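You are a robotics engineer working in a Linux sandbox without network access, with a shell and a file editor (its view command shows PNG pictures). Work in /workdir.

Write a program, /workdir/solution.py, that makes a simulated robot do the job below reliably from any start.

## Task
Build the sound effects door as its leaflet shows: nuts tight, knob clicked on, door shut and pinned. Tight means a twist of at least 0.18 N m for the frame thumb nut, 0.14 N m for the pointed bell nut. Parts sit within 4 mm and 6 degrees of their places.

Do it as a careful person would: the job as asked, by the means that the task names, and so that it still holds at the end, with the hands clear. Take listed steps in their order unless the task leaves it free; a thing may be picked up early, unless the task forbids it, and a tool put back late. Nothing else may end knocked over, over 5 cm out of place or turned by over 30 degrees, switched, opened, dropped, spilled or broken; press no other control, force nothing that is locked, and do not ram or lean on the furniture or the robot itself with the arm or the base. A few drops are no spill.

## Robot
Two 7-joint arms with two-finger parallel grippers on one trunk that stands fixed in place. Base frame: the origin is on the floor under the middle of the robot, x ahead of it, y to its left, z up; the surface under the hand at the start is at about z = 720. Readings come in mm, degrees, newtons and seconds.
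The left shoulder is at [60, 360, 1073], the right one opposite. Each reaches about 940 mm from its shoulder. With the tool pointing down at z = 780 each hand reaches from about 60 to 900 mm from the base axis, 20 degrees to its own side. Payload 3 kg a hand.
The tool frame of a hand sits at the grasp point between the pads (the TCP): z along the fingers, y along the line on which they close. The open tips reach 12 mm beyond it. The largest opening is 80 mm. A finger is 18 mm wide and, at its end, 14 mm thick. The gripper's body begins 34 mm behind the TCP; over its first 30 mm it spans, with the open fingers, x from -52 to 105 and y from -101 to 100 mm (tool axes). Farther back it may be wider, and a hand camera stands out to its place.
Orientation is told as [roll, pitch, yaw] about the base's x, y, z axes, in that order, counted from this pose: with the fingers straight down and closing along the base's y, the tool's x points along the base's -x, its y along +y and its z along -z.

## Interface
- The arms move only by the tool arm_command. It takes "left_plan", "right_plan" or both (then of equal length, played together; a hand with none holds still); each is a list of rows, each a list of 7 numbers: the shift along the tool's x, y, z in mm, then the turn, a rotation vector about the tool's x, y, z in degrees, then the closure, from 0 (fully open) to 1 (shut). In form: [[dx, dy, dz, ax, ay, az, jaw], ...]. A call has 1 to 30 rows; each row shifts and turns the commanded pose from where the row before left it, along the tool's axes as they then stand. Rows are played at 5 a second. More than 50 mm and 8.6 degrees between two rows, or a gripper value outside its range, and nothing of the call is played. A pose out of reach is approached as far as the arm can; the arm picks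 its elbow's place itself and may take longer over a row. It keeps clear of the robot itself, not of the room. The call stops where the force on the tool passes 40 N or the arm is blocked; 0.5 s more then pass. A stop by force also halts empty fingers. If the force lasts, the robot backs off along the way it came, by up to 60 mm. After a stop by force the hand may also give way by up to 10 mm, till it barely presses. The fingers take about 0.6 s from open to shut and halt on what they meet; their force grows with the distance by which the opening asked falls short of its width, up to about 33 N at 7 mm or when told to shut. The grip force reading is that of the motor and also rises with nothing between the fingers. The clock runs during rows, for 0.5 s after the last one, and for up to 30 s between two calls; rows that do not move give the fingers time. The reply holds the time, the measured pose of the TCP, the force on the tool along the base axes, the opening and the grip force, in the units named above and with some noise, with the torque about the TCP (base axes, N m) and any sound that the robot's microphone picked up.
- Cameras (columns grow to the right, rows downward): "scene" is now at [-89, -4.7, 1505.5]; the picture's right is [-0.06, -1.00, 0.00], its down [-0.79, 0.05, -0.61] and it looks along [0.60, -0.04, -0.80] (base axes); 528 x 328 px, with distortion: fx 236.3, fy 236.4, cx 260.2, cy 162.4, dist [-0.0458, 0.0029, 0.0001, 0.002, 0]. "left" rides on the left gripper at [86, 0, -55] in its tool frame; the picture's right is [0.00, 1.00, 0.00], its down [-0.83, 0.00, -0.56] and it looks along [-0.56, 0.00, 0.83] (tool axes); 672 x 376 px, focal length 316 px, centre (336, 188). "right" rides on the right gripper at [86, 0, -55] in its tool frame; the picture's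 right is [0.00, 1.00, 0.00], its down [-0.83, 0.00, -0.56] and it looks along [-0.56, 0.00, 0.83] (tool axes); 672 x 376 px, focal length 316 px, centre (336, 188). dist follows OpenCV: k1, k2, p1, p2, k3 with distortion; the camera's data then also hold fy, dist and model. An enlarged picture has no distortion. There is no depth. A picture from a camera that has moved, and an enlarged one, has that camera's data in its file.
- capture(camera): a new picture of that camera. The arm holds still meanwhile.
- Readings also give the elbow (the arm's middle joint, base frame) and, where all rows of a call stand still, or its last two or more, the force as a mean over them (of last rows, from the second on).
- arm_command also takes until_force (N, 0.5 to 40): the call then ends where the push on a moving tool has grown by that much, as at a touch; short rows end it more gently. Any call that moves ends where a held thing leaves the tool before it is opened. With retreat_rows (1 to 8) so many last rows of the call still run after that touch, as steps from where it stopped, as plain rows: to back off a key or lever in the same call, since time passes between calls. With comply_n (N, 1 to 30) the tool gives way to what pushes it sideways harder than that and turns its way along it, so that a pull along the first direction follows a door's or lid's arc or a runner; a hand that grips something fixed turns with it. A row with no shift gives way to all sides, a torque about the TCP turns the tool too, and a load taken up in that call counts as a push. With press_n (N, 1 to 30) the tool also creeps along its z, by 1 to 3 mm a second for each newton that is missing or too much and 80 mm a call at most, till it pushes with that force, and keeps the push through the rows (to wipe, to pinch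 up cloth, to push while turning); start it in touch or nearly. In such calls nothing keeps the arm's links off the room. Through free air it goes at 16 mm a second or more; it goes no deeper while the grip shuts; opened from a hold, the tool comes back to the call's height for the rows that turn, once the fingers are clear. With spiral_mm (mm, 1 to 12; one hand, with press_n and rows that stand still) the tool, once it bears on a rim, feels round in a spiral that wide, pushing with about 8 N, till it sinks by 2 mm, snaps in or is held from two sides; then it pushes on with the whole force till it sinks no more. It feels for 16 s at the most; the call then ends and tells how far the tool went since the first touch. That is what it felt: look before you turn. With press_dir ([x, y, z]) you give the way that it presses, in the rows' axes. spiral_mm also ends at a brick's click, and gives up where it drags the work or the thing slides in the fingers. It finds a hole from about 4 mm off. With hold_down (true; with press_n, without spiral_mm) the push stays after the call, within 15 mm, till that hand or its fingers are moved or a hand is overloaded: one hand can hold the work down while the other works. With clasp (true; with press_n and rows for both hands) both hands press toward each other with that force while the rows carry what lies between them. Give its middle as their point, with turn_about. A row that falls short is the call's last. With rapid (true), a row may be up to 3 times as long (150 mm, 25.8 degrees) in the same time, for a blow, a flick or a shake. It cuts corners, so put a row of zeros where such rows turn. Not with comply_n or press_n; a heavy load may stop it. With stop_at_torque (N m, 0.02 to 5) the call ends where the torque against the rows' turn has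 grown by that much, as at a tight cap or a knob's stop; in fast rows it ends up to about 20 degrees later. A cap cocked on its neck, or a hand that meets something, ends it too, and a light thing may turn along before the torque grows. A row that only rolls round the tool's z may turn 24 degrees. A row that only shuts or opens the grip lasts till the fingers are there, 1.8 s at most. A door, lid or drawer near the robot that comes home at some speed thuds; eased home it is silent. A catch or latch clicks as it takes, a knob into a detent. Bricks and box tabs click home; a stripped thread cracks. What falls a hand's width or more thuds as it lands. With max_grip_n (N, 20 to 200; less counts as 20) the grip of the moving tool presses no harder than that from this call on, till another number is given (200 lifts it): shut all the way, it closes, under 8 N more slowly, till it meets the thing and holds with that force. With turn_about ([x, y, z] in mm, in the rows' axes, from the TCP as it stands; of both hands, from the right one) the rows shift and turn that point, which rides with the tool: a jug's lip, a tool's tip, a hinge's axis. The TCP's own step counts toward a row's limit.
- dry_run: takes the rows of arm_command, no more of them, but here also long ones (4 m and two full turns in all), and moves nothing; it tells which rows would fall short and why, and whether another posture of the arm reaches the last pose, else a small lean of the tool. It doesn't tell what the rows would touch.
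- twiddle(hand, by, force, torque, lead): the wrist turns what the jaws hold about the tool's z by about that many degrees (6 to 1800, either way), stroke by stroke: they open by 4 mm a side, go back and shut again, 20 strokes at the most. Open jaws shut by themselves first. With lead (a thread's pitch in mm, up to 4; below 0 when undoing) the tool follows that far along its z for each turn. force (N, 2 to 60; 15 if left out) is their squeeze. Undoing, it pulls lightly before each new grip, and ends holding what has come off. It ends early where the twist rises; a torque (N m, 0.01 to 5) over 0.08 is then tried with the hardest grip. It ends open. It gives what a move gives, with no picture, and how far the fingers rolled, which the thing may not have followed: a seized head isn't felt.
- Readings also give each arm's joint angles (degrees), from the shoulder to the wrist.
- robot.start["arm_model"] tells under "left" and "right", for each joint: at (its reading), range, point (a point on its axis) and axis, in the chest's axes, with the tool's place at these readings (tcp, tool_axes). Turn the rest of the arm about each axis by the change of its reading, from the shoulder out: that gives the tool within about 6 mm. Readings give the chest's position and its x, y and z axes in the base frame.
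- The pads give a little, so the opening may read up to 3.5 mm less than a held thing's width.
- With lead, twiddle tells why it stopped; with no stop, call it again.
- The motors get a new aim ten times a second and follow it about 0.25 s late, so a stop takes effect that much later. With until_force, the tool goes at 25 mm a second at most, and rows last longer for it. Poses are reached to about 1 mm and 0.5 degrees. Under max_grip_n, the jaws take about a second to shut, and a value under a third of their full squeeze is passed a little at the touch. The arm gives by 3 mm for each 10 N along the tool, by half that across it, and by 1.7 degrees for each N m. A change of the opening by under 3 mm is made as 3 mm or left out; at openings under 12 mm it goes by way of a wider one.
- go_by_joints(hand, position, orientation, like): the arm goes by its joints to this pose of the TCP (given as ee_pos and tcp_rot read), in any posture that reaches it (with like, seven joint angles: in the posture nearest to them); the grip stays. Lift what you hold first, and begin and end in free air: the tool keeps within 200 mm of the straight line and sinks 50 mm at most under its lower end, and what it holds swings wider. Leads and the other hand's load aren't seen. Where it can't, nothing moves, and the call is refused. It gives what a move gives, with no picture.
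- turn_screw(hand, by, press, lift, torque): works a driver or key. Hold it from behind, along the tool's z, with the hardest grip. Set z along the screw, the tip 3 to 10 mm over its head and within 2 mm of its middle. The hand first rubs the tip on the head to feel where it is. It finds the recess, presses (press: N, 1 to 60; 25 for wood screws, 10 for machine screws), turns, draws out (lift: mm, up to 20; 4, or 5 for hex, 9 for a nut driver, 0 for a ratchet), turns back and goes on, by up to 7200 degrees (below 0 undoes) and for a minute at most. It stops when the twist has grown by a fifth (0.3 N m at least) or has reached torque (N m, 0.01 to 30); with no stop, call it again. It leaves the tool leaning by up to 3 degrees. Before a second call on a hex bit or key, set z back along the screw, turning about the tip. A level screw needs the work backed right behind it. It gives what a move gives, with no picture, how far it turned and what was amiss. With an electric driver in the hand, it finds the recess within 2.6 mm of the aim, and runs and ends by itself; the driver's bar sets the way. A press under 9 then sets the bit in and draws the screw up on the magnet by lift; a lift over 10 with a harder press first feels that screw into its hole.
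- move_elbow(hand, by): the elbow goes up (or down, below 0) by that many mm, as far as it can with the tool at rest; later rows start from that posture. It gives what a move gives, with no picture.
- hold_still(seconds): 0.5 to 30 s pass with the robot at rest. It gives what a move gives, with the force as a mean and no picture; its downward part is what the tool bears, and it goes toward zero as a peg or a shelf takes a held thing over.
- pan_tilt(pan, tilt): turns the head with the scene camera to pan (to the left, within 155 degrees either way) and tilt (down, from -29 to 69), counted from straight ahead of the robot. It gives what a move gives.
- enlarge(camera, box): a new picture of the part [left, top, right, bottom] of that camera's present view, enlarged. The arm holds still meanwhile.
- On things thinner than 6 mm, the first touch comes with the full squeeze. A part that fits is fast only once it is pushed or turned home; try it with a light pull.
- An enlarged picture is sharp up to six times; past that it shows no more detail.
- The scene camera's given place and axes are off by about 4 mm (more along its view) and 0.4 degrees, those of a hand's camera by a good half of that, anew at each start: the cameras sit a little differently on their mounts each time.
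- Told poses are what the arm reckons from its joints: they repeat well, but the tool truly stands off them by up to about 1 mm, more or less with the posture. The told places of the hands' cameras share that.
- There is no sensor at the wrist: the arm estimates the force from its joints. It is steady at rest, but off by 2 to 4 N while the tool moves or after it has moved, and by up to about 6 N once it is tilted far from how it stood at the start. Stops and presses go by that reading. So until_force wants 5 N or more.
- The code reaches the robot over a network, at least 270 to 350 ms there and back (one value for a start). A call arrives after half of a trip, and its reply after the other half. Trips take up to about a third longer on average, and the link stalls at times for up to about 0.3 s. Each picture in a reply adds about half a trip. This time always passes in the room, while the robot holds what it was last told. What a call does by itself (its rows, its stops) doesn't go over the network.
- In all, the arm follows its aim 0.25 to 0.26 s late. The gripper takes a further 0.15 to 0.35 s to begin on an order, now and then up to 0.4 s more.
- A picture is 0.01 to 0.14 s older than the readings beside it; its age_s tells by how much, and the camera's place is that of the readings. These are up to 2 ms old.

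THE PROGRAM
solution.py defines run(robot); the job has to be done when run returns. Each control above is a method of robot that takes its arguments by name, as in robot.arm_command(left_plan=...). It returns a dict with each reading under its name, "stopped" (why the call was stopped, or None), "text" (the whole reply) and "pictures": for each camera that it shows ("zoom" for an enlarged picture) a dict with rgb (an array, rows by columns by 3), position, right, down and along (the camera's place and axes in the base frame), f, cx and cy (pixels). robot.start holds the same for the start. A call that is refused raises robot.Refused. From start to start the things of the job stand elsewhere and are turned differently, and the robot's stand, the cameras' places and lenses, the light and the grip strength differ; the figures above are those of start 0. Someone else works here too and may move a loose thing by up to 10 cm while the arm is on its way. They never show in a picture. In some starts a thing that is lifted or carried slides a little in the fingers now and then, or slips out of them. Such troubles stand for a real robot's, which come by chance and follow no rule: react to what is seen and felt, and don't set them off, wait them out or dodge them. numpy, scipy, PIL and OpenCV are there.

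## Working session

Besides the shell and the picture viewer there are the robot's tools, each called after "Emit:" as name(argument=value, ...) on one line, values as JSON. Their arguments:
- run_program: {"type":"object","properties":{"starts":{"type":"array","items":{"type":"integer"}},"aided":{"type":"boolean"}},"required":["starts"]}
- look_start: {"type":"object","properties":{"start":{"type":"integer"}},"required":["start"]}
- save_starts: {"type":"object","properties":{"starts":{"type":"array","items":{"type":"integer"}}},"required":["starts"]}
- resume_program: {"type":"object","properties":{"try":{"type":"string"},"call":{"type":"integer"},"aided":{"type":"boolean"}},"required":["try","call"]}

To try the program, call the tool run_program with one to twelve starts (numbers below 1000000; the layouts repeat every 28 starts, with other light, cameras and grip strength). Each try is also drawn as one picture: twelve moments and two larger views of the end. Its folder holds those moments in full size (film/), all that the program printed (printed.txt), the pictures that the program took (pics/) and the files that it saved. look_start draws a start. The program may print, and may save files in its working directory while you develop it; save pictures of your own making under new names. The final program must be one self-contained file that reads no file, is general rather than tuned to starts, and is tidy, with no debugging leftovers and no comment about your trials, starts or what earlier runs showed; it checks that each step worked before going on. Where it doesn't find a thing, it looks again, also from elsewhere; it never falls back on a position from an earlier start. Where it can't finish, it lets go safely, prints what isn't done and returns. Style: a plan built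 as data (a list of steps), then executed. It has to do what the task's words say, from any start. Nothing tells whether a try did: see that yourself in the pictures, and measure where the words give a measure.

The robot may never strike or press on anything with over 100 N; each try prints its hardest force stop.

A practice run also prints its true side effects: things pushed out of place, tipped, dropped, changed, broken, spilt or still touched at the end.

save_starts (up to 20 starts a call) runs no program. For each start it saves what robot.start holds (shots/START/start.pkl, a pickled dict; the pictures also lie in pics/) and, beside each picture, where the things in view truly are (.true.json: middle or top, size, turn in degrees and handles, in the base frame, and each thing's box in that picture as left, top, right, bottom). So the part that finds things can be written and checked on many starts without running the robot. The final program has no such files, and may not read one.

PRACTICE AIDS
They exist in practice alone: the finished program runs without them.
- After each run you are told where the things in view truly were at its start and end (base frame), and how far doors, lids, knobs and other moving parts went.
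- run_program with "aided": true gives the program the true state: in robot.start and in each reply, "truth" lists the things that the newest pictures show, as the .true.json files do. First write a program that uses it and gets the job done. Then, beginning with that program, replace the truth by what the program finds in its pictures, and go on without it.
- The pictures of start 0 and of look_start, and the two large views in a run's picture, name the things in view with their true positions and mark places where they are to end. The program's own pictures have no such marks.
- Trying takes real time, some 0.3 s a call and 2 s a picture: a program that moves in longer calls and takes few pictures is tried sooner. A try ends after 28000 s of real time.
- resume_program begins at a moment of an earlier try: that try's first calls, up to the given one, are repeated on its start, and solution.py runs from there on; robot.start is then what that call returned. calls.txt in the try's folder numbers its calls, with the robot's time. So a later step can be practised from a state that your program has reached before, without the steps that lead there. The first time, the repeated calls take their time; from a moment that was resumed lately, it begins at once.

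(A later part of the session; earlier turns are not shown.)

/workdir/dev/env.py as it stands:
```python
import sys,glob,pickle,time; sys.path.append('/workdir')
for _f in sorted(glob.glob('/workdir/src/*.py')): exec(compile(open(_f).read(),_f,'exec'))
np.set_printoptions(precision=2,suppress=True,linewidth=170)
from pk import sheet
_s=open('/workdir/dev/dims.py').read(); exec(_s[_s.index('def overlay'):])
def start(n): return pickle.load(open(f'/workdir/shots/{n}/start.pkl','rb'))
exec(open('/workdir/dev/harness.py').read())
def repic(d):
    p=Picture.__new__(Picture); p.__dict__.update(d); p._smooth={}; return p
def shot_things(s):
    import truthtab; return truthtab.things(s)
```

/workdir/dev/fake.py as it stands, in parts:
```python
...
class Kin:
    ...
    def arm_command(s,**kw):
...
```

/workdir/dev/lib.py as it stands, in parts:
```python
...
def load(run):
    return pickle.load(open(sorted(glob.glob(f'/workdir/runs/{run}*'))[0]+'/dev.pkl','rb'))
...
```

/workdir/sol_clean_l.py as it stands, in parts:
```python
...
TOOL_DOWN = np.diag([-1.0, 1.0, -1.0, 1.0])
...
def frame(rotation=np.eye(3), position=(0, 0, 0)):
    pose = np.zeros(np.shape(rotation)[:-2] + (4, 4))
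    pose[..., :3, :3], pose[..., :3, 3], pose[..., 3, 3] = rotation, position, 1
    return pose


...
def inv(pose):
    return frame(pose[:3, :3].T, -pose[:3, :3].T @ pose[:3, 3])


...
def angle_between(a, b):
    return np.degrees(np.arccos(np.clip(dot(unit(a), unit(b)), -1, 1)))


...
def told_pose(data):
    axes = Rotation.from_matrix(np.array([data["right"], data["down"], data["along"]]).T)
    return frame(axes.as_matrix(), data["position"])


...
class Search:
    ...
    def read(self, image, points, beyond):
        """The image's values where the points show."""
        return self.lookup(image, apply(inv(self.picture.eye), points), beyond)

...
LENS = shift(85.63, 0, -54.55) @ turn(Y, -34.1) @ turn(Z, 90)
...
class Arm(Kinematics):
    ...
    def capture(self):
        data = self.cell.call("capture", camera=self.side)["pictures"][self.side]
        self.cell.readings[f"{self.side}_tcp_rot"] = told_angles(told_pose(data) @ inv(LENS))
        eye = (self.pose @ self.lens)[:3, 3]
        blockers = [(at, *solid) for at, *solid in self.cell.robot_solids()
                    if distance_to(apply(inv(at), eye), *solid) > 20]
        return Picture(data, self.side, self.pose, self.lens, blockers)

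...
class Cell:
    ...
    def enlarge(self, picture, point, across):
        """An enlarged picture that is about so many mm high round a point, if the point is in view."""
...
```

Emit:
run_program(starts=[204,205,188,189,190,191,192,193,194,195,196,197])

```text
start 204: the program ran to its end; ended at 1791 s after 579 calls; force stops 0; side effects: none; picture: runs/068_start204/film.png
truly, at the start (base frame, mm): door plinth middle [591.0, -337.0, 740.0], turned -175.0 degrees; hinge post middle [749.0, -287.0, 741.0], turned -178.0 degrees; latch post middle [347.0, -262.0, 745.0], turned 177.0 degrees; small door middle [421.0, -457.0, 806.0], turned -177.0 degrees; lintel middle [436.0, -226.0, 746.0], turned -94.0 degrees; bell dome middle [783.0, -458.0, 729.0], turned 151.0 degrees; locking pin middle [887.0, -480.0, 727.0], turned 86.0 degrees; china door knob middle [525.0, -228.0, 733.0], turned 78.0 degrees; frame thumb nut middle [826.0, -156.0, 727.0], turned 148.0 degrees; frame thumb nut middle [544.0, -488.0, 727.0], turned 51.0 degrees; pointed bell nut middle [600.0, -159.0, 731.0], turned -99.0 degrees; slotted door rest middle [423.0, -468.0, 732.0], turned -177.0 degrees; door leaflet middle [629.0, -644.0, 853.0], turned -176.0 degrees; pin block middle [690.0, -475.0, 735.0], turned -180.0 degrees
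truly, at the end (base frame, mm): door plinth middle [591.0, -337.0, 740.0], turned -175.0 degrees; hinge post middle [662.0, -341.0, 842.0], turned -175.0 degrees; latch post middle [526.0, -348.0, 842.0], turned -176.0 degrees; small door middle [589.0, -334.0, 842.0], turned -176.0 degrees; lintel middle [593.0, -353.0, 951.0], turned -175.0 degrees; bell dome middle [593.0, -353.0, 957.0], turned -114.0 degrees; locking pin middle [525.0, -330.0, 859.0], turned -20.0 degrees; china door knob middle [560.0, -325.0, 821.0], turned -176.0 degrees; frame thumb nut middle [523.0, -359.0, 950.0], turned 100.0 degrees; frame thumb nut middle [662.0, -348.0, 950.0], turned 124.0 degrees; pointed bell nut middle [593.0, -353.0, 978.0], turned -157.0 degrees; slotted door rest middle [423.0, -468.0, 732.0], turned -177.0 degrees; door leaflet middle [629.0, -644.0, 853.0], turned -176.0 degrees
Trouble with the step 'lay the lintel on the posts': the left arm was stopped: left hand out of reach, approached as far as the arm can.
The door is built, shut and pinned.

start 205: the program ran to its end; ended at 1576 s after 494 calls; force stops 0; side effects: none; picture: runs/068_start205/film.png
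truly, at the start (base frame, mm): door plinth middle [615.0, 107.0, 740.0], turned -132.0 degrees; hinge post middle [739.0, 263.0, 741.0], turned -148.0 degrees; latch post middle [437.0, -67.0, 745.0], turned -147.0 degrees; small door middle [593.0, -198.0, 806.0], turned -129.0 degrees; lintel middle [505.0, -18.0, 746.0], turned -40.0 degrees; bell dome middle [711.0, -22.0, 729.0], turned 85.0 degrees; locking pin middle [820.0, 117.0, 727.0], turned -42.0 degrees; china door knob middle [578.0, 259.0, 733.0], turned -62.0 degrees; frame thumb nut middle [506.0, 173.0, 727.0], turned -78.0 degrees; frame thumb nut middle [531.0, 221.0, 727.0], turned 167.0 degrees; pointed bell nut middle [473.0, -213.0, 731.0], turned 133.0 degrees; slotted door rest middle [602.0, -204.0, 732.0], turned -129.0 degrees; door leaflet middle [911.0, -141.0, 853.0], turned -130.0 degrees; pin block middle [788.0, 46.0, 735.0], turned -135.0 degrees
truly, at the end (base frame, mm): door plinth middle [615.0, 107.0, 740.0], turned -132.0 degrees; hinge post middle [668.0, 153.0, 842.0], turned -131.0 degrees; latch post middle [575.0, 55.0, 841.0], turned -132.0 degrees; small door middle [611.0, 108.0, 842.0], turned -132.0 degrees; lintel middle [627.0, 97.0, 951.0], turned 49.0 degrees; bell dome middle [627.0, 97.0, 957.0], turned 6.0 degrees; china door knob middle [584.0, 95.0, 821.0], turned -132.0 degrees; frame thumb nut middle [580.0, 45.0, 950.0], turned -15.0 degrees; frame thumb nut middle [673.0, 149.0, 950.0], turned -115.0 degrees; pointed bell nut middle [627.0, 97.0, 978.0], turned 149.0 degrees
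The door is built, shut and pinned.

start 188: the program ran to its end; ended at 1596 s after 504 calls; force stops 0; side effects: none; picture: runs/068_start188/film.png
truly, at the start (base frame, mm): door plinth middle [633.0, -2.0, 740.0], turned -132.0 degrees; hinge post middle [779.0, 99.0, 741.0], turned -125.0 degrees; latch post middle [457.0, -150.0, 745.0], turned -134.0 degrees; small door middle [609.0, -263.0, 806.0], turned -149.0 degrees; lintel middle [520.0, -123.0, 746.0], turned -46.0 degrees; bell dome middle [824.0, 244.0, 729.0], turned 8.0 degrees; locking pin middle [534.0, 163.0, 727.0], turned -77.0 degrees; china door knob middle [641.0, 201.0, 733.0], turned -90.0 degrees; frame thumb nut middle [327.0, -40.0, 727.0], turned 93.0 degrees; frame thumb nut middle [544.0, 97.0, 727.0], turned 169.0 degrees; pointed bell nut middle [417.0, 10.0, 731.0], turned 51.0 degrees; slotted door rest middle [616.0, -272.0, 732.0], turned -149.0 degrees; pin block middle [788.0, -25.0, 735.0], turned -135.0 degrees
truly, at the end (base frame, mm): door plinth middle [633.0, -3.0, 740.0], turned -132.0 degrees; hinge post middle [687.0, 43.0, 842.0], turned -132.0 degrees; latch post middle [594.0, -55.0, 842.0], turned -132.0 degrees; small door middle [630.0, -2.0, 842.0], turned -133.0 degrees; lintel middle [646.0, -13.0, 951.0], turned -131.0 degrees; bell dome middle [646.0, -14.0, 957.0], turned 57.0 degrees; china door knob middle [602.0, -15.0, 821.0], turned -133.0 degrees; frame thumb nut middle [692.0, 38.0, 950.0], turned 172.0 degrees; frame thumb nut middle [599.0, -65.0, 950.0], turned -122.0 degrees; pointed bell nut middle [646.0, -13.0, 978.0], turned 66.0 degrees
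Trouble with the step 'stand the hinge post in its socket': the hinge post is not seen in the left hand.
The door is built, shut and pinned.

start 189: the program ran to its end; ended at 1814 s after 580 calls; force stops 0; side effects: none; picture: runs/068_start189/film.png
truly, at the start (base frame, mm): door plinth middle [639.0, 163.0, 740.0], turned 123.0 degrees; hinge post middle [728.0, 369.0, 741.0], turned -132.0 degrees; latch post middle [403.0, 73.0, 745.0], turned -131.0 degrees; small door middle [554.0, -34.0, 806.0], turned -116.0 degrees; lintel middle [492.0, 124.0, 746.0], turned -49.0 degrees; bell dome middle [746.0, 249.0, 729.0], turned -151.0 degrees; locking pin middle [587.0, 351.0, 727.0], turned -147.0 degrees; china door knob middle [478.0, 317.0, 733.0], turned -92.0 degrees; frame thumb nut middle [567.0, 411.0, 727.0], turned 21.0 degrees; frame thumb nut middle [722.0, 510.0, 727.0], turned 176.0 degrees; pointed bell nut middle [630.0, 400.0, 731.0], turned -138.0 degrees; slotted door rest middle [565.0, -37.0, 732.0], turned -116.0 degrees
truly, at the end (base frame, mm): door plinth middle [639.0, 163.0, 740.0], turned 124.0 degrees; hinge post middle [670.0, 99.0, 842.0], turned 124.0 degrees; latch post middle [599.0, 214.0, 842.0], turned 123.0 degrees; small door middle [641.0, 166.0, 842.0], turned 123.0 degrees; lintel middle [626.0, 153.0, 951.0], turned -56.0 degrees; bell dome middle [626.0, 152.0, 957.0], turned -117.0 degrees; locking pin middle [614.0, 224.0, 859.0], turned -61.0 degrees; china door knob middle [635.0, 196.0, 821.0], turned 123.0 degrees; frame thumb nut middle [664.0, 96.0, 950.0], turned -54.0 degrees; frame thumb nut middle [587.0, 212.0, 950.0], turned -4.0 degrees; pointed bell nut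 middle [626.0, 153.0, 978.0], turned -113.0 degrees
Trouble with the step 'stand the hinge post in its socket': the left arm was stopped: stopped in row 7 (left hand): the held thing left the tool; the commanded pose is now the measured one.
Trouble with the step 'tighten a thumb nut on the latch post': the left arm was stopped: stopped in row 7 (left hand): the held thing left the tool; the commanded pose is now the measured one.
The door is built, shut and pinned.

start 190: the program ran to its end; ended at 1925 s after 734 calls; force stops 0; side effects: none; picture: runs/068_start190/film.png
truly, at the start (base frame, mm): door plinth middle [633.0, 104.0, 740.0], turned -128.0 degrees; hinge post middle [750.0, 260.0, 741.0], turned -151.0 degrees; latch post middle [420.0, -27.0, 745.0], turned -133.0 degrees; small door middle [575.0, -186.0, 806.0], turned -134.0 degrees; lintel middle [506.0, -11.0, 746.0], turned -36.0 degrees; bell dome middle [899.0, 161.0, 729.0], turned -172.0 degrees; locking pin middle [753.0, -18.0, 727.0], turned 117.0 degrees; china door knob middle [438.0, 126.0, 733.0], turned -113.0 degrees; frame thumb nut middle [572.0, 214.0, 727.0], turned 130.0 degrees; frame thumb nut middle [386.0, -74.0, 727.0], turned -32.0 degrees; pointed bell nut middle [700.0, -82.0, 731.0], turned 59.0 degrees; slotted door rest middle [583.0, -192.0, 732.0], turned -134.0 degrees; pin block middle [788.0, 46.0, 735.0], turned -135.0 degrees; door leaflet middle [923.0, -67.0, 853.0], turned -133.0 degrees
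truly, at the end (base frame, mm): door plinth middle [633.0, 104.0, 740.0], turned -128.0 degrees; hinge post middle [683.0, 152.0, 842.0], turned -128.0 degrees; latch post middle [598.0, 48.0, 842.0], turned -128.0 degrees; small door middle [630.0, 103.0, 841.0], turned -128.0 degrees; lintel middle [506.0, -11.0, 746.0], turned -36.0 degrees; bell dome middle [791.0, 400.0, 729.0], turned 120.0 degrees; locking pin middle [687.0, 48.0, 727.0], turned 107.0 degrees; china door knob middle [604.0, 87.0, 821.0], turned -129.0 degrees; frame thumb nut middle [572.0, 214.0, 727.0], turned 130.0 degrees; frame thumb nut middle [386.0, -74.0, 727.0], turned -32.0 degrees; pointed bell nut middle [690.0, -275.0, 731.0], turned -121.0 degrees
Trouble with the step 'pin the door': the right hand has not got the pin.
Trouble with the step 'pin the door': the pin is not where it was.
Trouble with the step 'pin the door': the pin had to be pushed clear.
Trouble with the step 'pin the door': no way was found to fit the pin.
Trouble with the step 'pin the door': no way was found to fit the pin.
Trouble with the step 'pin the door': no way was found to fit the pin.
Trouble with the step 'pin the door': no way was found to fit the pin.
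Trouble with the step 'pin the door': no way was found to fit the pin.
Trouble with the step 'pin the door': no way was found to fit the pin.
Trouble with the step 'pin the door': no way was found to fit the pin.
Trouble with the step 'pin the door': no way was found to fit the pin.
Stopping: the step 'pin the door' is given up.
Not done: pin the door; lay the lintel on the posts; tighten a thumb nut on the hinge post; tighten a thumb nut on the latch post; put the dome on; tighten the bell nut; have the dome centred under its nut.

start 191: the program ran to its end; ended at 1685 s after 540 calls; force stops 0; side effects: none; picture: runs/068_start191/film.png
truly, at the start (base frame, mm): door plinth middle [634.0, 101.0, 740.0], turned -128.0 degrees; hinge post middle [784.0, 169.0, 741.0], turned -137.0 degrees; latch post middle [383.0, -42.0, 745.0], turned -118.0 degrees; small door middle [580.0, -136.0, 806.0], turned -143.0 degrees; lintel middle [487.0, -14.0, 746.0], turned -44.0 degrees; bell dome middle [892.0, 169.0, 729.0], turned 52.0 degrees; locking pin middle [670.0, -83.0, 727.0], turned -133.0 degrees; china door knob middle [606.0, 237.0, 733.0], turned -128.0 degrees; frame thumb nut middle [496.0, 173.0, 727.0], turned -136.0 degrees; frame thumb nut middle [445.0, 153.0, 727.0], turned -148.0 degrees; pointed bell nut middle [742.0, 28.0, 731.0], turned -104.0 degrees; door leaflet middle [830.0, -173.0, 853.0], turned -143.0 degrees; slotted door rest middle [588.0, -144.0, 732.0], turned -143.0 degrees; pin block middle [788.0, 46.0, 735.0], turned -135.0 degrees
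truly, at the end (base frame, mm): door plinth middle [634.0, 101.0, 740.0], turned -128.0 degrees; hinge post middle [685.0, 150.0, 842.0], turned -128.0 degrees; latch post middle [597.0, 46.0, 842.0], turned -129.0 degrees; small door middle [630.0, 102.0, 842.0], turned -129.0 degrees; lintel middle [648.0, 91.0, 951.0], turned 52.0 degrees; bell dome middle [648.0, 90.0, 957.0], turned 133.0 degrees; locking pin middle [583.0, 57.0, 859.0], turned 53.0 degrees; china door knob middle [604.0, 86.0, 821.0], turned 51.0 degrees; frame thumb nut middle [603.0, 36.0, 950.0], turned -73.0 degrees; frame thumb nut middle [690.0, 145.0, 950.0], turned -119.0 degrees; pointed bell nut middle [648.0, 91.0, 978.0], turned -172.0 degrees
The door is built, shut and pinned.

start 192: the program ran to its end; ended at 1944 s after 618 calls; force stops 0; side effects: none; picture: runs/068_start192/film.png
truly, at the start (base frame, mm): door plinth middle [591.0, 208.0, 740.0], turned -136.0 degrees; hinge post middle [668.0, 383.0, 741.0], turned -134.0 degrees; latch post middle [409.0, 53.0, 745.0], turned -136.0 degrees; small door middle [523.0, -80.0, 806.0], turned -149.0 degrees; lintel middle [436.0, 104.0, 746.0], turned -46.0 degrees; bell dome middle [616.0, 55.0, 729.0], turned -17.0 degrees; locking pin middle [816.0, 207.0, 727.0], turned -108.0 degrees; china door knob middle [885.0, 212.0, 733.0], turned 146.0 degrees; frame thumb nut middle [717.0, 418.0, 727.0], turned 42.0 degrees; frame thumb nut middle [735.0, 208.0, 727.0], turned 155.0 degrees; pointed bell nut middle [481.0, 310.0, 731.0], turned -50.0 degrees; slotted door rest middle [530.0, -89.0, 732.0], turned -149.0 degrees; door leaflet middle [823.0, -73.0, 853.0], turned -140.0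 degrees
truly, at the end (base frame, mm): door plinth middle [591.0, 207.0, 740.0], turned -136.0 degrees; hinge post middle [647.0, 249.0, 842.0], turned -136.0 degrees; latch post middle [548.0, 158.0, 841.0], turned -136.0 degrees; small door middle [587.0, 208.0, 842.0], turned -136.0 degrees; lintel middle [603.0, 195.0, 951.0], turned 45.0 degrees; bell dome middle [603.0, 196.0, 957.0], turned 118.0 degrees; locking pin middle [535.0, 170.0, 859.0], turned 21.0 degrees; china door knob middle [559.0, 197.0, 821.0], turned 44.0 degrees; frame thumb nut middle [652.0, 244.0, 950.0], turned 23.0 degrees; frame thumb nut middle [552.0, 147.0, 950.0], turned 30.0 degrees; pointed bell nut middle [603.0, 195.0, 978.0], turned -39.0 degrees
Trouble with the step 'click the knob on': the knob is not where it was.
Trouble with the step 'click the knob on': the left hand has not got the knob.
The door is built, shut and pinned.

start 193: the program ran to its end; ended at 1637 s after 521 calls; force stops 0; side effects: none; picture: runs/068_start193/film.png
truly, at the start (base frame, mm): door plinth middle [649.0, 155.0, 740.0], turned -128.0 degrees; hinge post middle [724.0, 298.0, 741.0], turned -135.0 degrees; latch post middle [384.0, 19.0, 745.0], turned -125.0 degrees; small door middle [609.0, -62.0, 806.0], turned -128.0 degrees; lintel middle [496.0, 27.0, 746.0], turned -41.0 degrees; bell dome middle [541.0, 270.0, 729.0], turned 33.0 degrees; locking pin middle [761.0, 57.0, 727.0], turned 45.0 degrees; china door knob middle [837.0, 273.0, 733.0], turned 51.0 degrees; frame thumb nut middle [410.0, 196.0, 727.0], turned -58.0 degrees; frame thumb nut middle [547.0, 356.0, 727.0], turned -158.0 degrees; pointed bell nut middle [480.0, 175.0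, 731.0], turned 52.0 degrees; door leaflet middle [826.0, -108.0, 853.0], turned -128.0 degrees; slotted door rest middle [619.0, -68.0, 732.0], turned -128.0 degrees
truly, at the end (base frame, mm): door plinth middle [649.0, 155.0, 740.0], turned -128.0 degrees; hinge post middle [699.0, 204.0, 841.0], turned -127.0 degrees; latch post middle [614.0, 100.0, 841.0], turned -128.0 degrees; small door middle [645.0, 155.0, 842.0], turned -128.0 degrees; lintel middle [663.0, 145.0, 951.0], turned 53.0 degrees; bell dome middle [663.0, 146.0, 957.0], turned 116.0 degrees; locking pin middle [599.0, 110.0, 859.0], turned 68.0 degrees; china door knob middle [619.0, 140.0, 821.0], turned -128.0 degrees; frame thumb nut middle [705.0, 200.0, 950.0], turned -3.0 degrees; frame thumb nut middle [619.0, 89.0, 950.0], turned -119.0 degrees; pointed bell nut middle [663.0, 145.0, 978.0], turned 46.0 degrees
The door is built, shut and pinned.

start 194: the program ran to its end; ended at 2081 s after 656 calls; force stops 0; side effects: none; picture: runs/068_start194/film.png
truly, at the start (base frame, mm): door plinth middle [616.0, -34.0, 740.0], turned -134.0 degrees; hinge post middle [688.0, 171.0, 741.0], turned -140.0 degrees; latch post middle [421.0, -212.0, 745.0], turned -143.0 degrees; small door middle [570.0, -309.0, 806.0], turned -140.0 degrees; lintel middle [459.0, -104.0, 746.0], turned -39.0 degrees; bell dome middle [712.0, -154.0, 729.0], turned 92.0 degrees; locking pin middle [563.0, -191.0, 727.0], turned 73.0 degrees; china door knob middle [450.0, -12.0, 733.0], turned -170.0 degrees; frame thumb nut middle [826.0, 56.0, 727.0], turned -68.0 degrees; frame thumb nut middle [583.0, 109.0, 727.0], turned 72.0 degrees; pointed bell nut middle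 [483.0, 26.0, 731.0], turned -156.0 degrees; slotted door rest middle [579.0, -316.0, 732.0], turned -140.0 degrees; pin block middle [753.0, -60.0, 735.0], turned -135.0 degrees; door leaflet middle [872.0, -228.0, 853.0], turned -136.0 degrees; yellow jumper plug middle [927.0, 148.0, 727.0], turned -135.0 degrees
truly, at the end (base frame, mm): door plinth middle [616.0, -34.0, 740.0], turned -134.0 degrees; hinge post middle [672.0, 9.0, 842.0], turned -134.0 degrees; latch post middle [574.0, -85.0, 841.0], turned -135.0 degrees; small door middle [612.0, -33.0, 842.0], turned -135.0 degrees; lintel middle [628.0, -45.0, 951.0], turned 47.0 degrees; bell dome middle [628.0, -45.0, 957.0], turned -128.0 degrees; locking pin middle [561.0, -72.0, 859.0], turned -144.0 degrees; china door knob middle [584.0, -45.0, 821.0], turned 45.0 degrees; frame thumb nut middle [579.0, -96.0, 950.0], turned 23.0 degrees; frame thumb nut middle [676.0, 4.0, 950.0], turned 150.0 degrees; pointed bell nut middle [628.0, -45.0, 978.0], turned -180.0 degrees
Trouble with the step 'pin the door': the left arm was stopped: stopped in row 7 (left hand): the held thing left the tool; the commanded pose is now the measured one.
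Trouble with the step 'click the knob on': the knob is not where it was.
The door is built, shut and pinned.

start 195: the program ran to its end; ended at 1745 s after 549 calls; force stops 0; side effects: none; picture: runs/068_start195/film.png
truly, at the start (base frame, mm): door plinth middle [635.0, 56.0, 740.0], turned 135.0 degrees; hinge post middle [792.0, 242.0, 741.0], turned -143.0 degrees; latch post middle [448.0, -22.0, 745.0], turned -123.0 degrees; small door middle [601.0, -131.0, 806.0], turned -125.0 degrees; lintel middle [533.0, 13.0, 746.0], turned -40.0 degrees; bell dome middle [683.0, 219.0, 729.0], turned -19.0 degrees; locking pin middle [736.0, 184.0, 727.0], turned 128.0 degrees; china door knob middle [533.0, 197.0, 733.0], turned 146.0 degrees; frame thumb nut middle [906.0, 280.0, 727.0], turned -103.0 degrees; frame thumb nut middle [452.0, 123.0, 727.0], turned 57.0 degrees; pointed bell nut middle [654.0, 315.0, 731.0], turned 177.0 degrees; slotted door rest middle [611.0, -136.0, 732.0], turned -125.0 degrees
truly, at the end (base frame, mm): door plinth middle [635.0, 56.0, 740.0], turned 135.0 degrees; hinge post middle [678.0, 0.0, 842.0], turned 135.0 degrees; latch post middle [586.0, 99.0, 841.0], turned 134.0 degrees; small door middle [637.0, 60.0, 842.0], turned 134.0 degrees; lintel middle [625.0, 45.0, 951.0], turned 135.0 degrees; bell dome middle [625.0, 45.0, 957.0], turned 48.0 degrees; locking pin middle [598.0, 112.0, 859.0], turned -48.0 degrees; china door knob middle [625.0, 88.0, 821.0], turned 134.0 degrees; frame thumb nut middle [674.0, -4.0, 950.0], turned 86.0 degrees; frame thumb nut middle [575.0, 95.0, 950.0], turned 30.0 degrees; pointed bell nut middle [625.0, 45.0, 978.0], turned 127.0 degrees
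Trouble with the step 'stand the hinge post in its socket': the hinge post does not go in.
The door is built, shut and pinned.

start 196: the program ran to its end; ended at 1626 s after 502 calls; force stops 0; side effects: none; picture: runs/068_start196/film.png
truly, at the start (base frame, mm): door plinth middle [622.0, -24.0, 740.0], turned -140.0 degrees; hinge post middle [702.0, 124.0, 741.0], turned -131.0 degrees; latch post middle [361.0, -147.0, 745.0], turned -125.0 degrees; small door middle [510.0, -279.0, 806.0], turned -141.0 degrees; lintel middle [457.0, -131.0, 746.0], turned -43.0 degrees; bell dome middle [859.0, 123.0, 729.0], turned -77.0 degrees; locking pin middle [634.0, -214.0, 727.0], turned -21.0 degrees; china door knob middle [715.0, -123.0, 733.0], turned -101.0 degrees; frame thumb nut middle [606.0, 259.0, 727.0], turned -39.0 degrees; frame thumb nut middle [396.0, -3.0, 727.0], turned 85.0 degrees; pointed bell nut middle [586.0, 116.0, 731.0], turned -70.0 degrees; door leaflet middle [820.0, -279.0, 853.0], turned -129.0 degrees; slotted door rest middle [518.0, -286.0, 732.0], turned -141.0 degrees; pin block middle [753.0, -60.0, 735.0], turned -135.0 degrees
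truly, at the end (base frame, mm): door plinth middle [622.0, -24.0, 740.0], turned -140.0 degrees; hinge post middle [682.0, 14.0, 842.0], turned -140.0 degrees; latch post middle [576.0, -70.0, 841.0], turned -140.0 degrees; small door middle [618.0, -22.0, 842.0], turned -141.0 degrees; lintel middle [633.0, -37.0, 951.0], turned 40.0 degrees; bell dome middle [632.0, -36.0, 957.0], turned -127.0 degrees; locking pin middle [564.0, -56.0, 859.0], turned 35.0 degrees; china door knob middle [590.0, -32.0, 821.0], turned 39.0 degrees; frame thumb nut middle [579.0, -81.0, 950.0], turned -15.0 degrees; frame thumb nut middle [686.0, 9.0, 950.0], turned 63.0 degrees; pointed bell nut middle [633.0, -37.0, 978.0], turned -64.0 degrees
The door is built, shut and pinned.

start 197: the program ran to its end; ended at 2041 s after 655 calls; force stops 0; side effects: none; picture: runs/068_start197/film.png
truly, at the start (base frame, mm): door plinth middle [669.0, 280.0, 740.0], turned 48.0 degrees; hinge post middle [745.0, 464.0, 741.0], turned -131.0 degrees; latch post middle [462.0, 130.0, 745.0], turned -138.0 degrees; small door middle [569.0, 9.0, 806.0], turned -134.0 degrees; lintel middle [527.0, 159.0, 746.0], turned -45.0 degrees; bell dome middle [885.0, 297.0, 729.0], turned 46.0 degrees; locking pin middle [523.0, 273.0, 727.0], turned -70.0 degrees; china door knob middle [941.0, 389.0, 733.0], turned -36.0 degrees; frame thumb nut middle [579.0, 335.0, 727.0], turned -129.0 degrees; frame thumb nut middle [723.0, 181.0, 727.0], turned -19.0 degrees; pointed bell nut middle [356.0, 104.0, 731.0], turned -42.0 degrees; slotted door rest middle [578.0, 3.0, 732.0], turned -134.0 degrees; door leaflet middle [906.0, 34.0, 853.0], turned -147.0 degrees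; pin block middle [824.0, 223.0, 735.0], turned -135.0 degrees
truly, at the end (base frame, mm): door plinth middle [669.0, 280.0, 740.0], turned 48.0 degrees; hinge post middle [616.0, 234.0, 842.0], turned 48.0 degrees; latch post middle [709.0, 332.0, 842.0], turned 48.0 degrees; small door middle [674.0, 279.0, 842.0], turned 48.0 degrees; lintel middle [656.0, 291.0, 951.0], turned 49.0 degrees; bell dome middle [656.0, 290.0, 957.0], turned 64.0 degrees; frame thumb nut middle [704.0, 342.0, 950.0], turned -59.0 degrees; frame thumb nut middle [611.0, 238.0, 950.0], turned 158.0 degrees; pointed bell nut middle [656.0, 291.0, 978.0], turned -3.0 degrees
Trouble with the step 'tighten the bell nut': the left arm was stopped: stopped in row 4 (left hand): the held thing left the tool; the commanded pose is now the measured one.
The door is built, shut and pinned.
```

View /workdir/runs/068_start190/film.png

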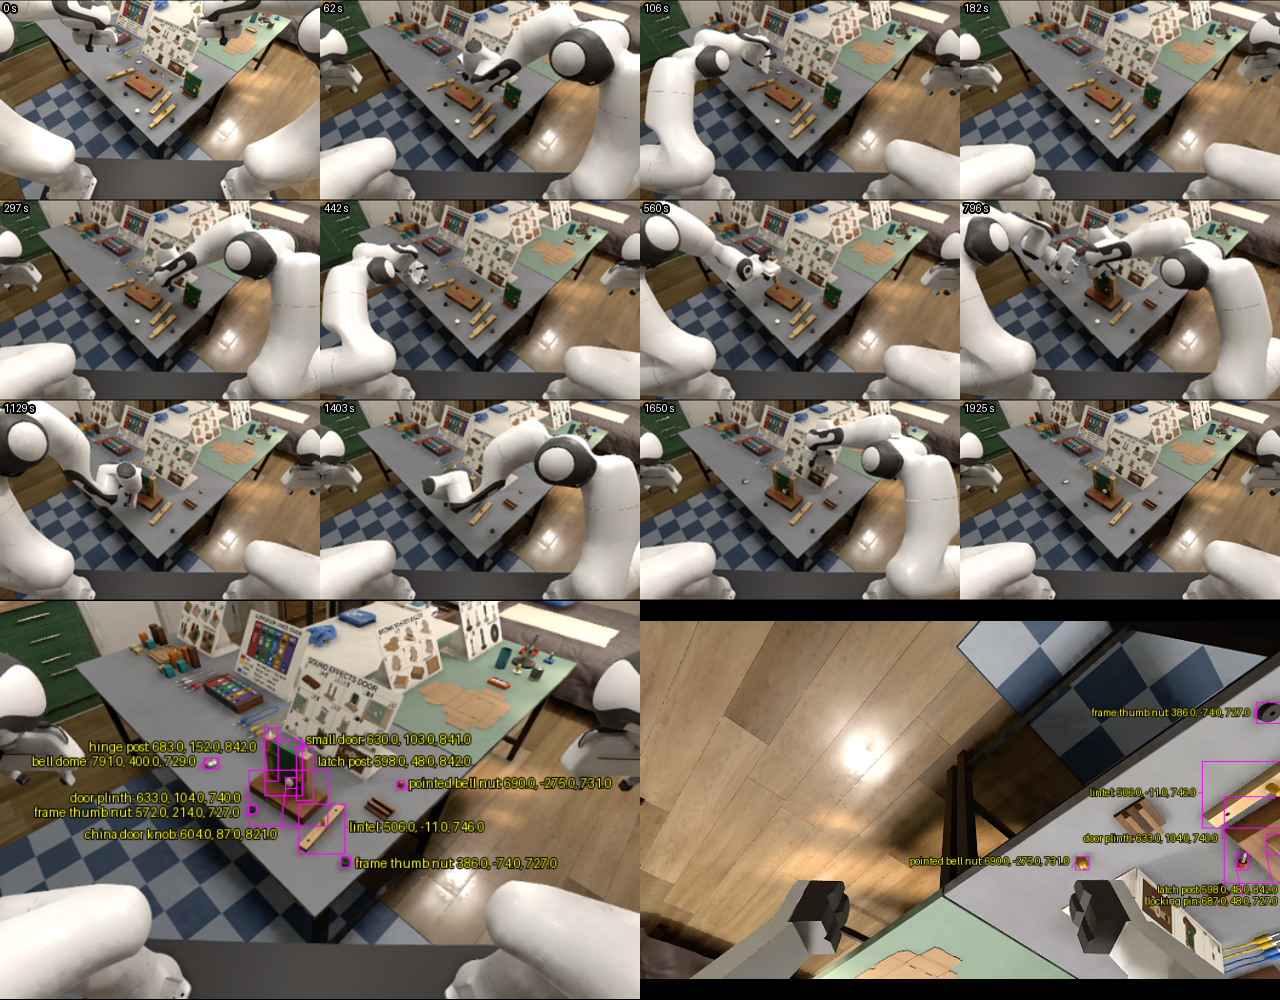

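```bash
cd /workdir; ls runs/068_start190; ls runs/068_start190/pics | grep png | wc -l; sed -n 60,175p runs/068_start190/calls.txt | cut -c1-170 | grep -v enlarge
```

```text
calls.txt
film
film.png
pics
printed.txt
solution.py
395
63 152.3 s arm_command
64 159.2 s arm_command
65 160.5 s arm_command
66 160.9 s capture
68 165.1 s arm_command
69 167.5 s arm_command
70 169.3 s arm_command
71 171.1 s arm_command
72 175.0 s arm_command
73 182.0 s arm_command
74 183.4 s arm_command
75 184.8 s pan_tilt
85 225.5 s arm_command
86 226.9 s arm_command
87 227.2 s capture
89 234.9 s arm_command
90 236.4 s arm_command
91 237.7 s pan_tilt
101 249.4 s pan_tilt
111 263.1 s arm_command
112 263.4 s capture
114 271.8 s arm_command
115 273.4 s arm_command
116 280.1 s arm_command
117 280.4 s capture
119 296.8 s arm_command
120 300.9 s arm_command
121 304.6 s arm_command
122 309.6 s arm_command
123 312.7 s arm_command
124 319.6 s arm_command
125 320.8 s arm_command
126 322.2 s pan_tilt
136 333.6 s pan_tilt
146 346.8 s arm_command
147 347.1 s capture
149 355.2 s arm_command
150 357.3 s arm_command
151 364.1 s arm_command
152 365.6 s arm_command
153 365.9 s capture
155 396.5 s arm_command
156 397.7 s arm_command
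157 399.3 s arm_command
158 406.2 s arm_command
159 409.0 s arm_command
160 409.3 s capture
162 413.5 s arm_command
163 415.7 s arm_command
164 417.9 s arm_command
165 420.9 s arm_command
166 421.3 s capture
168 428.9 s arm_command
169 435.5 s arm_command
170 437.0 s go_by_joints
171 438.3 s go_by_joints
172 438.6 s capture
174 442.1 s arm_command
175 444.7 s arm_command
```

```bash
cd /workdir; ls runs/068_start190/pics | grep png | sed -n 38,125p | tr '\n' ' '; cat pk.py | head -30
```

```text
069_zoom.png 070_zoom.png 071_zoom.png 072_zoom.png 073_zoom.png 074_zoom.png 075_zoom.png 076_zoom.png 082_right.png 083_zoom.png 094_zoom.png 095_zoom.png 096_zoom.png 097_zoom.png 098_zoom.png 099_zoom.png 100_zoom.png 101_zoom.png 102_zoom.png 106_right.png 107_zoom.png 112_zoom.png 113_zoom.png 114_zoom.png 115_zoom.png 116_zoom.png 117_zoom.png 118_zoom.png 119_zoom.png 120_zoom.png 122_zoom.png 123_zoom.png 125_zoom.png 126_zoom.png 127_zoom.png 128_zoom.png 129_zoom.png 130_zoom.png 131_zoom.png 133_left.png 134_zoom.png 140_right.png 141_zoom.png 152_zoom.png 153_zoom.png 154_zoom.png 155_zoom.png 156_zoom.png 157_zoom.png 158_zoom.png 159_zoom.png 160_zoom.png 163_zoom.png 164_zoom.png 165_zoom.png 166_zoom.png 167_zoom.png 168_zoom.png 169_zoom.png 170_zoom.png 171_zoom.png 173_left.png 174_zoom.png 180_right.png 181_zoom.png 188_left.png 189_zoom.png 195_left.png 196_zoom.png 201_left.png 202_zoom.png 208_left.png 209_zoom.png 215_right.png 216_zoom.png 221_right.png 222_zoom.png 226_right.png 227_zoom.png 232_right.png 233_zoom.png 238_left.png 243_left.png 250_left.png 251_right.png 254_left.png 256_right.png 257_zoom.png import sys,pickle,cv2,numpy as np
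def sheet(D,keys,out='v/a.png',cols=2,flip=True,scale=1):
    I=[]
    for k in keys:
        im=D[k]['rgb'][:,:,::-1]
        if flip: im=im[::-1,::-1]
        im=im.copy()
        if scale!=1: im=cv2.resize(im,None,fx=scale,fy=scale,interpolation=cv2.INTER_CUBIC if scale>1 else cv2.INTER_AREA)
        cv2.putText(im,str(k),(3,14),0,.5,(0,0,255),1); I.append(im)
    H=max(i.shape[0] for i in I);W=max(i.shape[1] for i in I)
    I=[cv2.copyMakeBorder(i,0,H-i.shape[0],0,W-i.shape[1],0) for i in I]
    while len(I)%cols: I.append(I[0]*0)
    cv2.imwrite(out,np.vstack([np.hstack(I[i:i+cols]) for i in range(0,len(I),cols)]))
if __name__=='__main__':
    D=pickle.load(open(sys.argv[1],'rb'))
    sheet(D,[k for k in D if any(k.startswith(p) for p in sys.argv[3:])],sys.argv[2])
```

```bash
cd /workdir; cat > dev/pics.py <<'E'
import sys,cv2,glob,numpy as np
d=sys.argv[1]; cols=int(sys.argv[2]); I=[]
for k in sys.argv[3:]:
    f=glob.glob(f'runs/{d}/pics/{int(k):03d}_*.png')[0]; im=cv2.imread(f)
    if 'scene' not in f: im=im[::-1,::-1].copy()
    im=cv2.resize(im,(560,313),interpolation=cv2.INTER_AREA); cv2.putText(im,f.split('/')[-1],(3,14),0,.5,(0,0,255),1); I.append(im)
while len(I)%cols: I.append(I[0]*0)
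cv2.imwrite('v/a.png',np.vstack([np.hstack(I[i:i+cols]) for i in range(0,len(I),cols)]))
E
python3 dev/pics.py 068_start190 2 82 83 106 107 140 141 180 181
```

```text
(no output)
```

View /workdir/v/a.png

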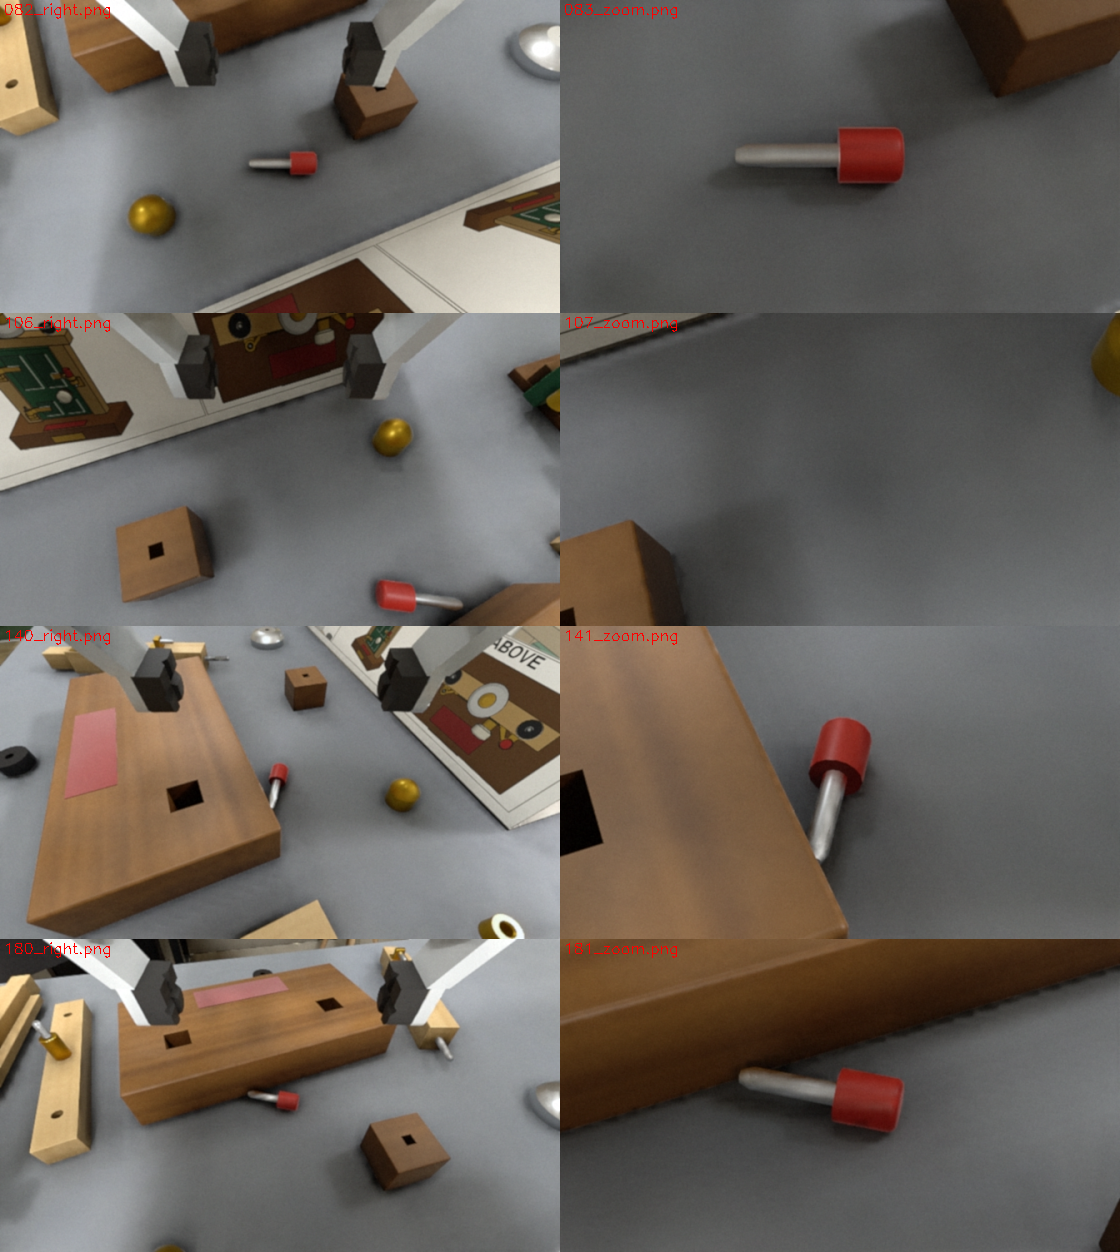

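```bash
cd /workdir; cat > dev/pingrips.py <<'E'
exec(open('/workdir/dev/lib.py').read())
import re,json
rows=[]
for f in sorted(glob.glob('runs/*/dev.pkl')):
    run,st=map(int,re.findall(r'(\d+)_start(\d+)',f)[0])
    if run not in (27,29,30,31,32,33,34,35,36,66): continue
    D=pickle.load(open(f,'rb')); L={n:(name,kw,r) for n,name,kw,r in D['log']}
    for m in D['meas']:
        S=m['after']
        if m['things']!=['pin'] or any(a[2] for a in S['arms']): continue
        n=S['n']
        for k in range(n+1,n+5):
            if k not in L: break
            name,kw,r=L[k]
            if name!='arm_command': break
            side='left' if 'left_plan' in kw else 'right'; rows_=kw[side+'_plan']
            if rows_[-1][6]==1 and len(rows_)==2:
                w0=L[k-1][2][side+'_grip_width']; T=frame(Rotation.from_euler('xyz',r[side+'_tcp_rot'],degrees=True).as_matrix(),r[side+'_ee_pos'])@TOOL_DOWN
                rows.append((round(w0),round(angle_between(T[:3,2],-Z)),r[side+'_grip_width'],run,st)); break
import collections
G=collections.defaultdict(list)
for w0,lean,w,run,st in rows: G[(5*round(w0/5),5*round(lean/5))].append((w,st))
for k in sorted(G): print(k,len(G[k]),G[k] if k[0]>40 else sorted(set(w for w,_ in G[k])))
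J=json.load(open('runs/068_start190/pics/082_right.json')); print({k:v for k,v in J.items() if k!='rgb'})
T=told_pose(J)@inv(LENS); print(T,angle_between(T[:3,2],-Z))
E
OMP_NUM_THREADS=1 python3 dev/pingrips.py
```

```text
(15, 0) 7 [4.5, 4.6, 4.7, 4.8, 5.1]
(15, 25) 2 [4.3, 4.9]
(20, 0) 15 [12.5, 12.6, 12.7, 12.8, 12.9]
(20, 25) 12 [12.5, 12.6, 12.7, 12.8, 12.9]
(20, 40) 2 [12.3, 12.6]
(20, 50) 4 [12.2, 12.3, 12.4, 12.7]
(25, 0) 34 [12.3, 12.4, 12.5, 12.6, 12.7, 12.8, 12.9, 13.0]
(25, 25) 9 [12.4, 12.5, 12.6, 12.7, 12.9, 13.0]
(25, 35) 1 [12.9]
(25, 40) 1 [12.2]
(25, 50) 2 [12.5, 12.9]
(50, 10) 19 [(0.0, 14), (41.1, 17), (41.0, 22), (41.2, 15), (41.0, 22), (41.0, 62), (41.0, 93), (40.9, 70), (40.9, 73), (41.0, 78), (41.1, 141), (40.8, 150), (41.0, 157), (40.8, 160), (41.2, 162), (41.0, 177), (41.0, 178), (40.9, 182), (40.8, 185)]
(50, 20) 2 [(40.9, 9), (40.8, 94)]
(50, 30) 5 [(41.0, 19), (41.1, 88), (41.0, 144), (40.9, 159), (41.0, 187)]
(50, 40) 4 [(41.2, 23), (41.2, 15), (41.0, 155), (41.0, 183)]
{'position': [782.0, -77.1, 877.6], 'right': [-0.8947, -0.4467, 0.0025], 'down': [-0.4062, 0.816, 0.4114], 'along': [-0.1859, 0.367, -0.9115], 'f': 315.5, 'cx': 336.0, 'cy': 188.0, 'age_s': 0.052}
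[[  0.44  -0.89   0.07 748.3 ]
 [ -0.88  -0.45  -0.15 -10.  ]
 [  0.17   0.    -0.99 809.26]
 [  0.     0.     0.     1.  ]] 9.80972208827113
```

```bash
cd /workdir; python3 - <<'E'
import cv2,numpy as np,glob
I=[]
for s in (205,188,197):
    fs=sorted(glob.glob(f'runs/068_start{s}/film/*')); print(s,[f.split('/')[-1] for f in fs][-4:])
    im=cv2.imread(f'runs/068_start{s}/film.png'); I.append(im[600:1000])
cv2.imwrite('v/a.png',np.vstack(I))
E
```

```text
205 ['08_963s.png', '09_1165s.png', '10_1405s.png', '11_1576s.png']
188 ['08_812s.png', '09_1249s.png', '10_1423s.png', '11_1596s.png']
197 ['08_1227s.png', '09_1487s.png', '10_1761s.png', '11_2041s.png']
```

View /workdir/v/a.png

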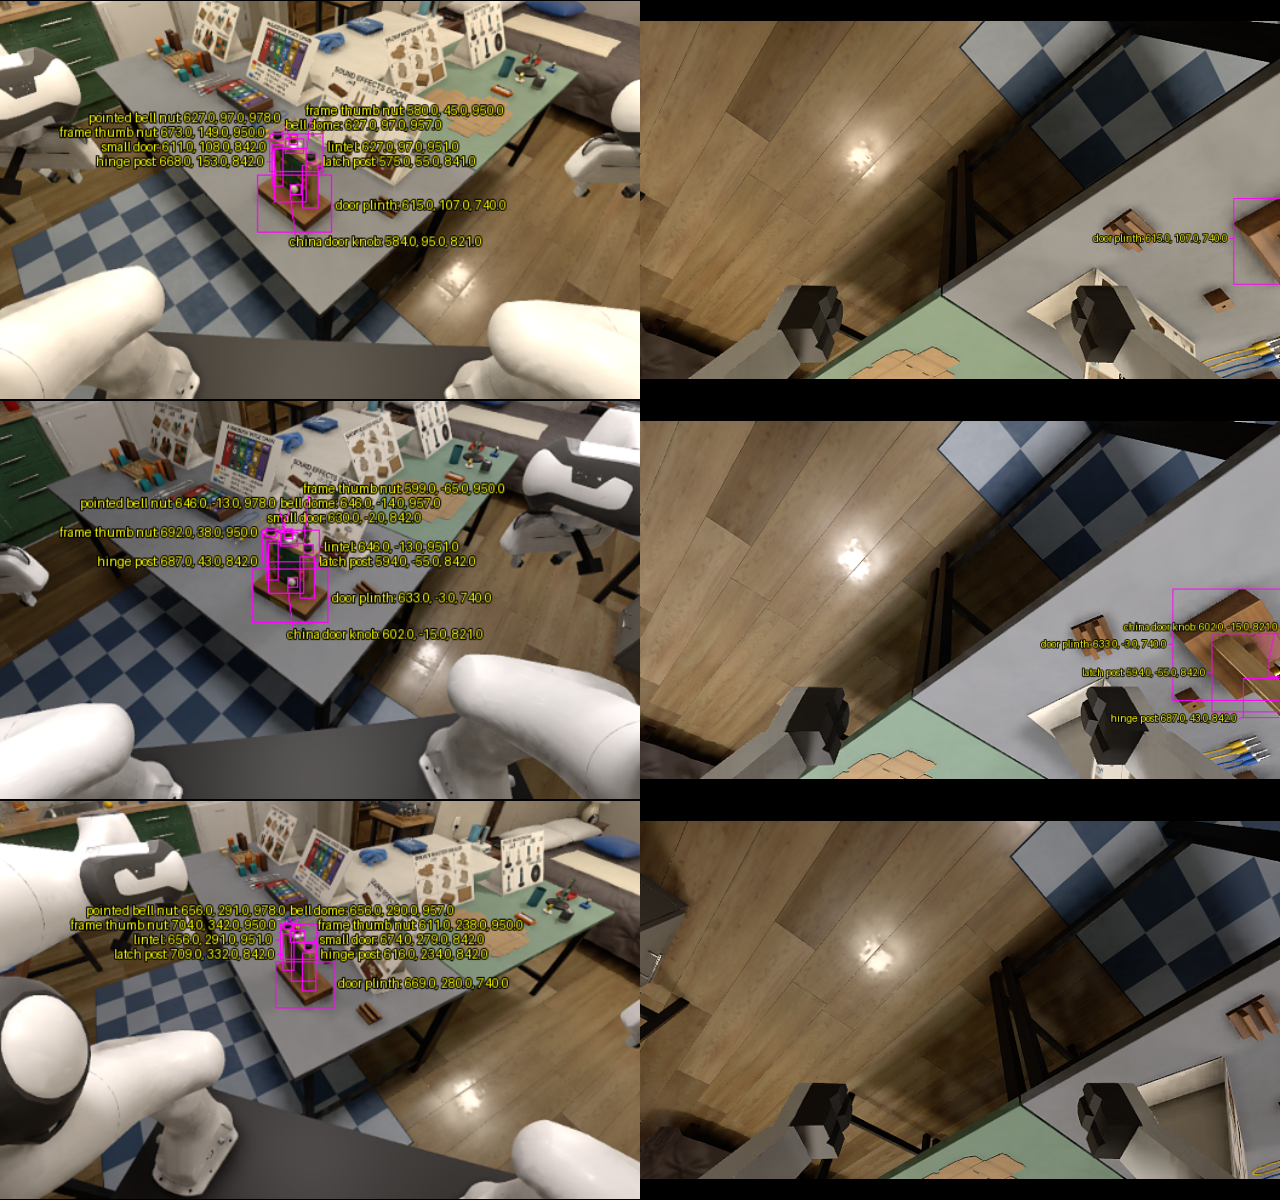

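```bash
cd /workdir; cat > solution.py <<'E'
def run(robot):
    s=robot.start
    print({k:s.get(k) for k in('clock','right_ee_pos','right_tcp_rot','right_grip_width','right_ft_force','stopped')})
    def pin(r): return [(t['centre'],t['yaw'],t.get('tilt')) for t in r.get('truth') or [] if t['name']=='locking pin']
    r=robot.capture(camera='right'); print(pin(r))
    for w in (47,44,41,36,0):
        r=robot.arm_command(right_plan=[[0,0,0,0,0,0,1-w/80]]*4); print(w,r['right_grip_width'],r['right_grip_force'],r['right_ft_force'])
        r=robot.capture(camera='right'); print(pin(r))
        robot.enlarge(camera='right',box=[196,200,476,357])
E
sed -n 64,75p runs/068_start190/calls.txt
```

```text
64 159.2 s arm_command
65 160.5 s arm_command
66 160.9 s capture
67 161.4 s enlarge
68 165.1 s arm_command
69 167.5 s arm_command
70 169.3 s arm_command
71 171.1 s arm_command
72 175.0 s arm_command
73 182.0 s arm_command
74 183.4 s arm_command
75 184.8 s pan_tilt
```

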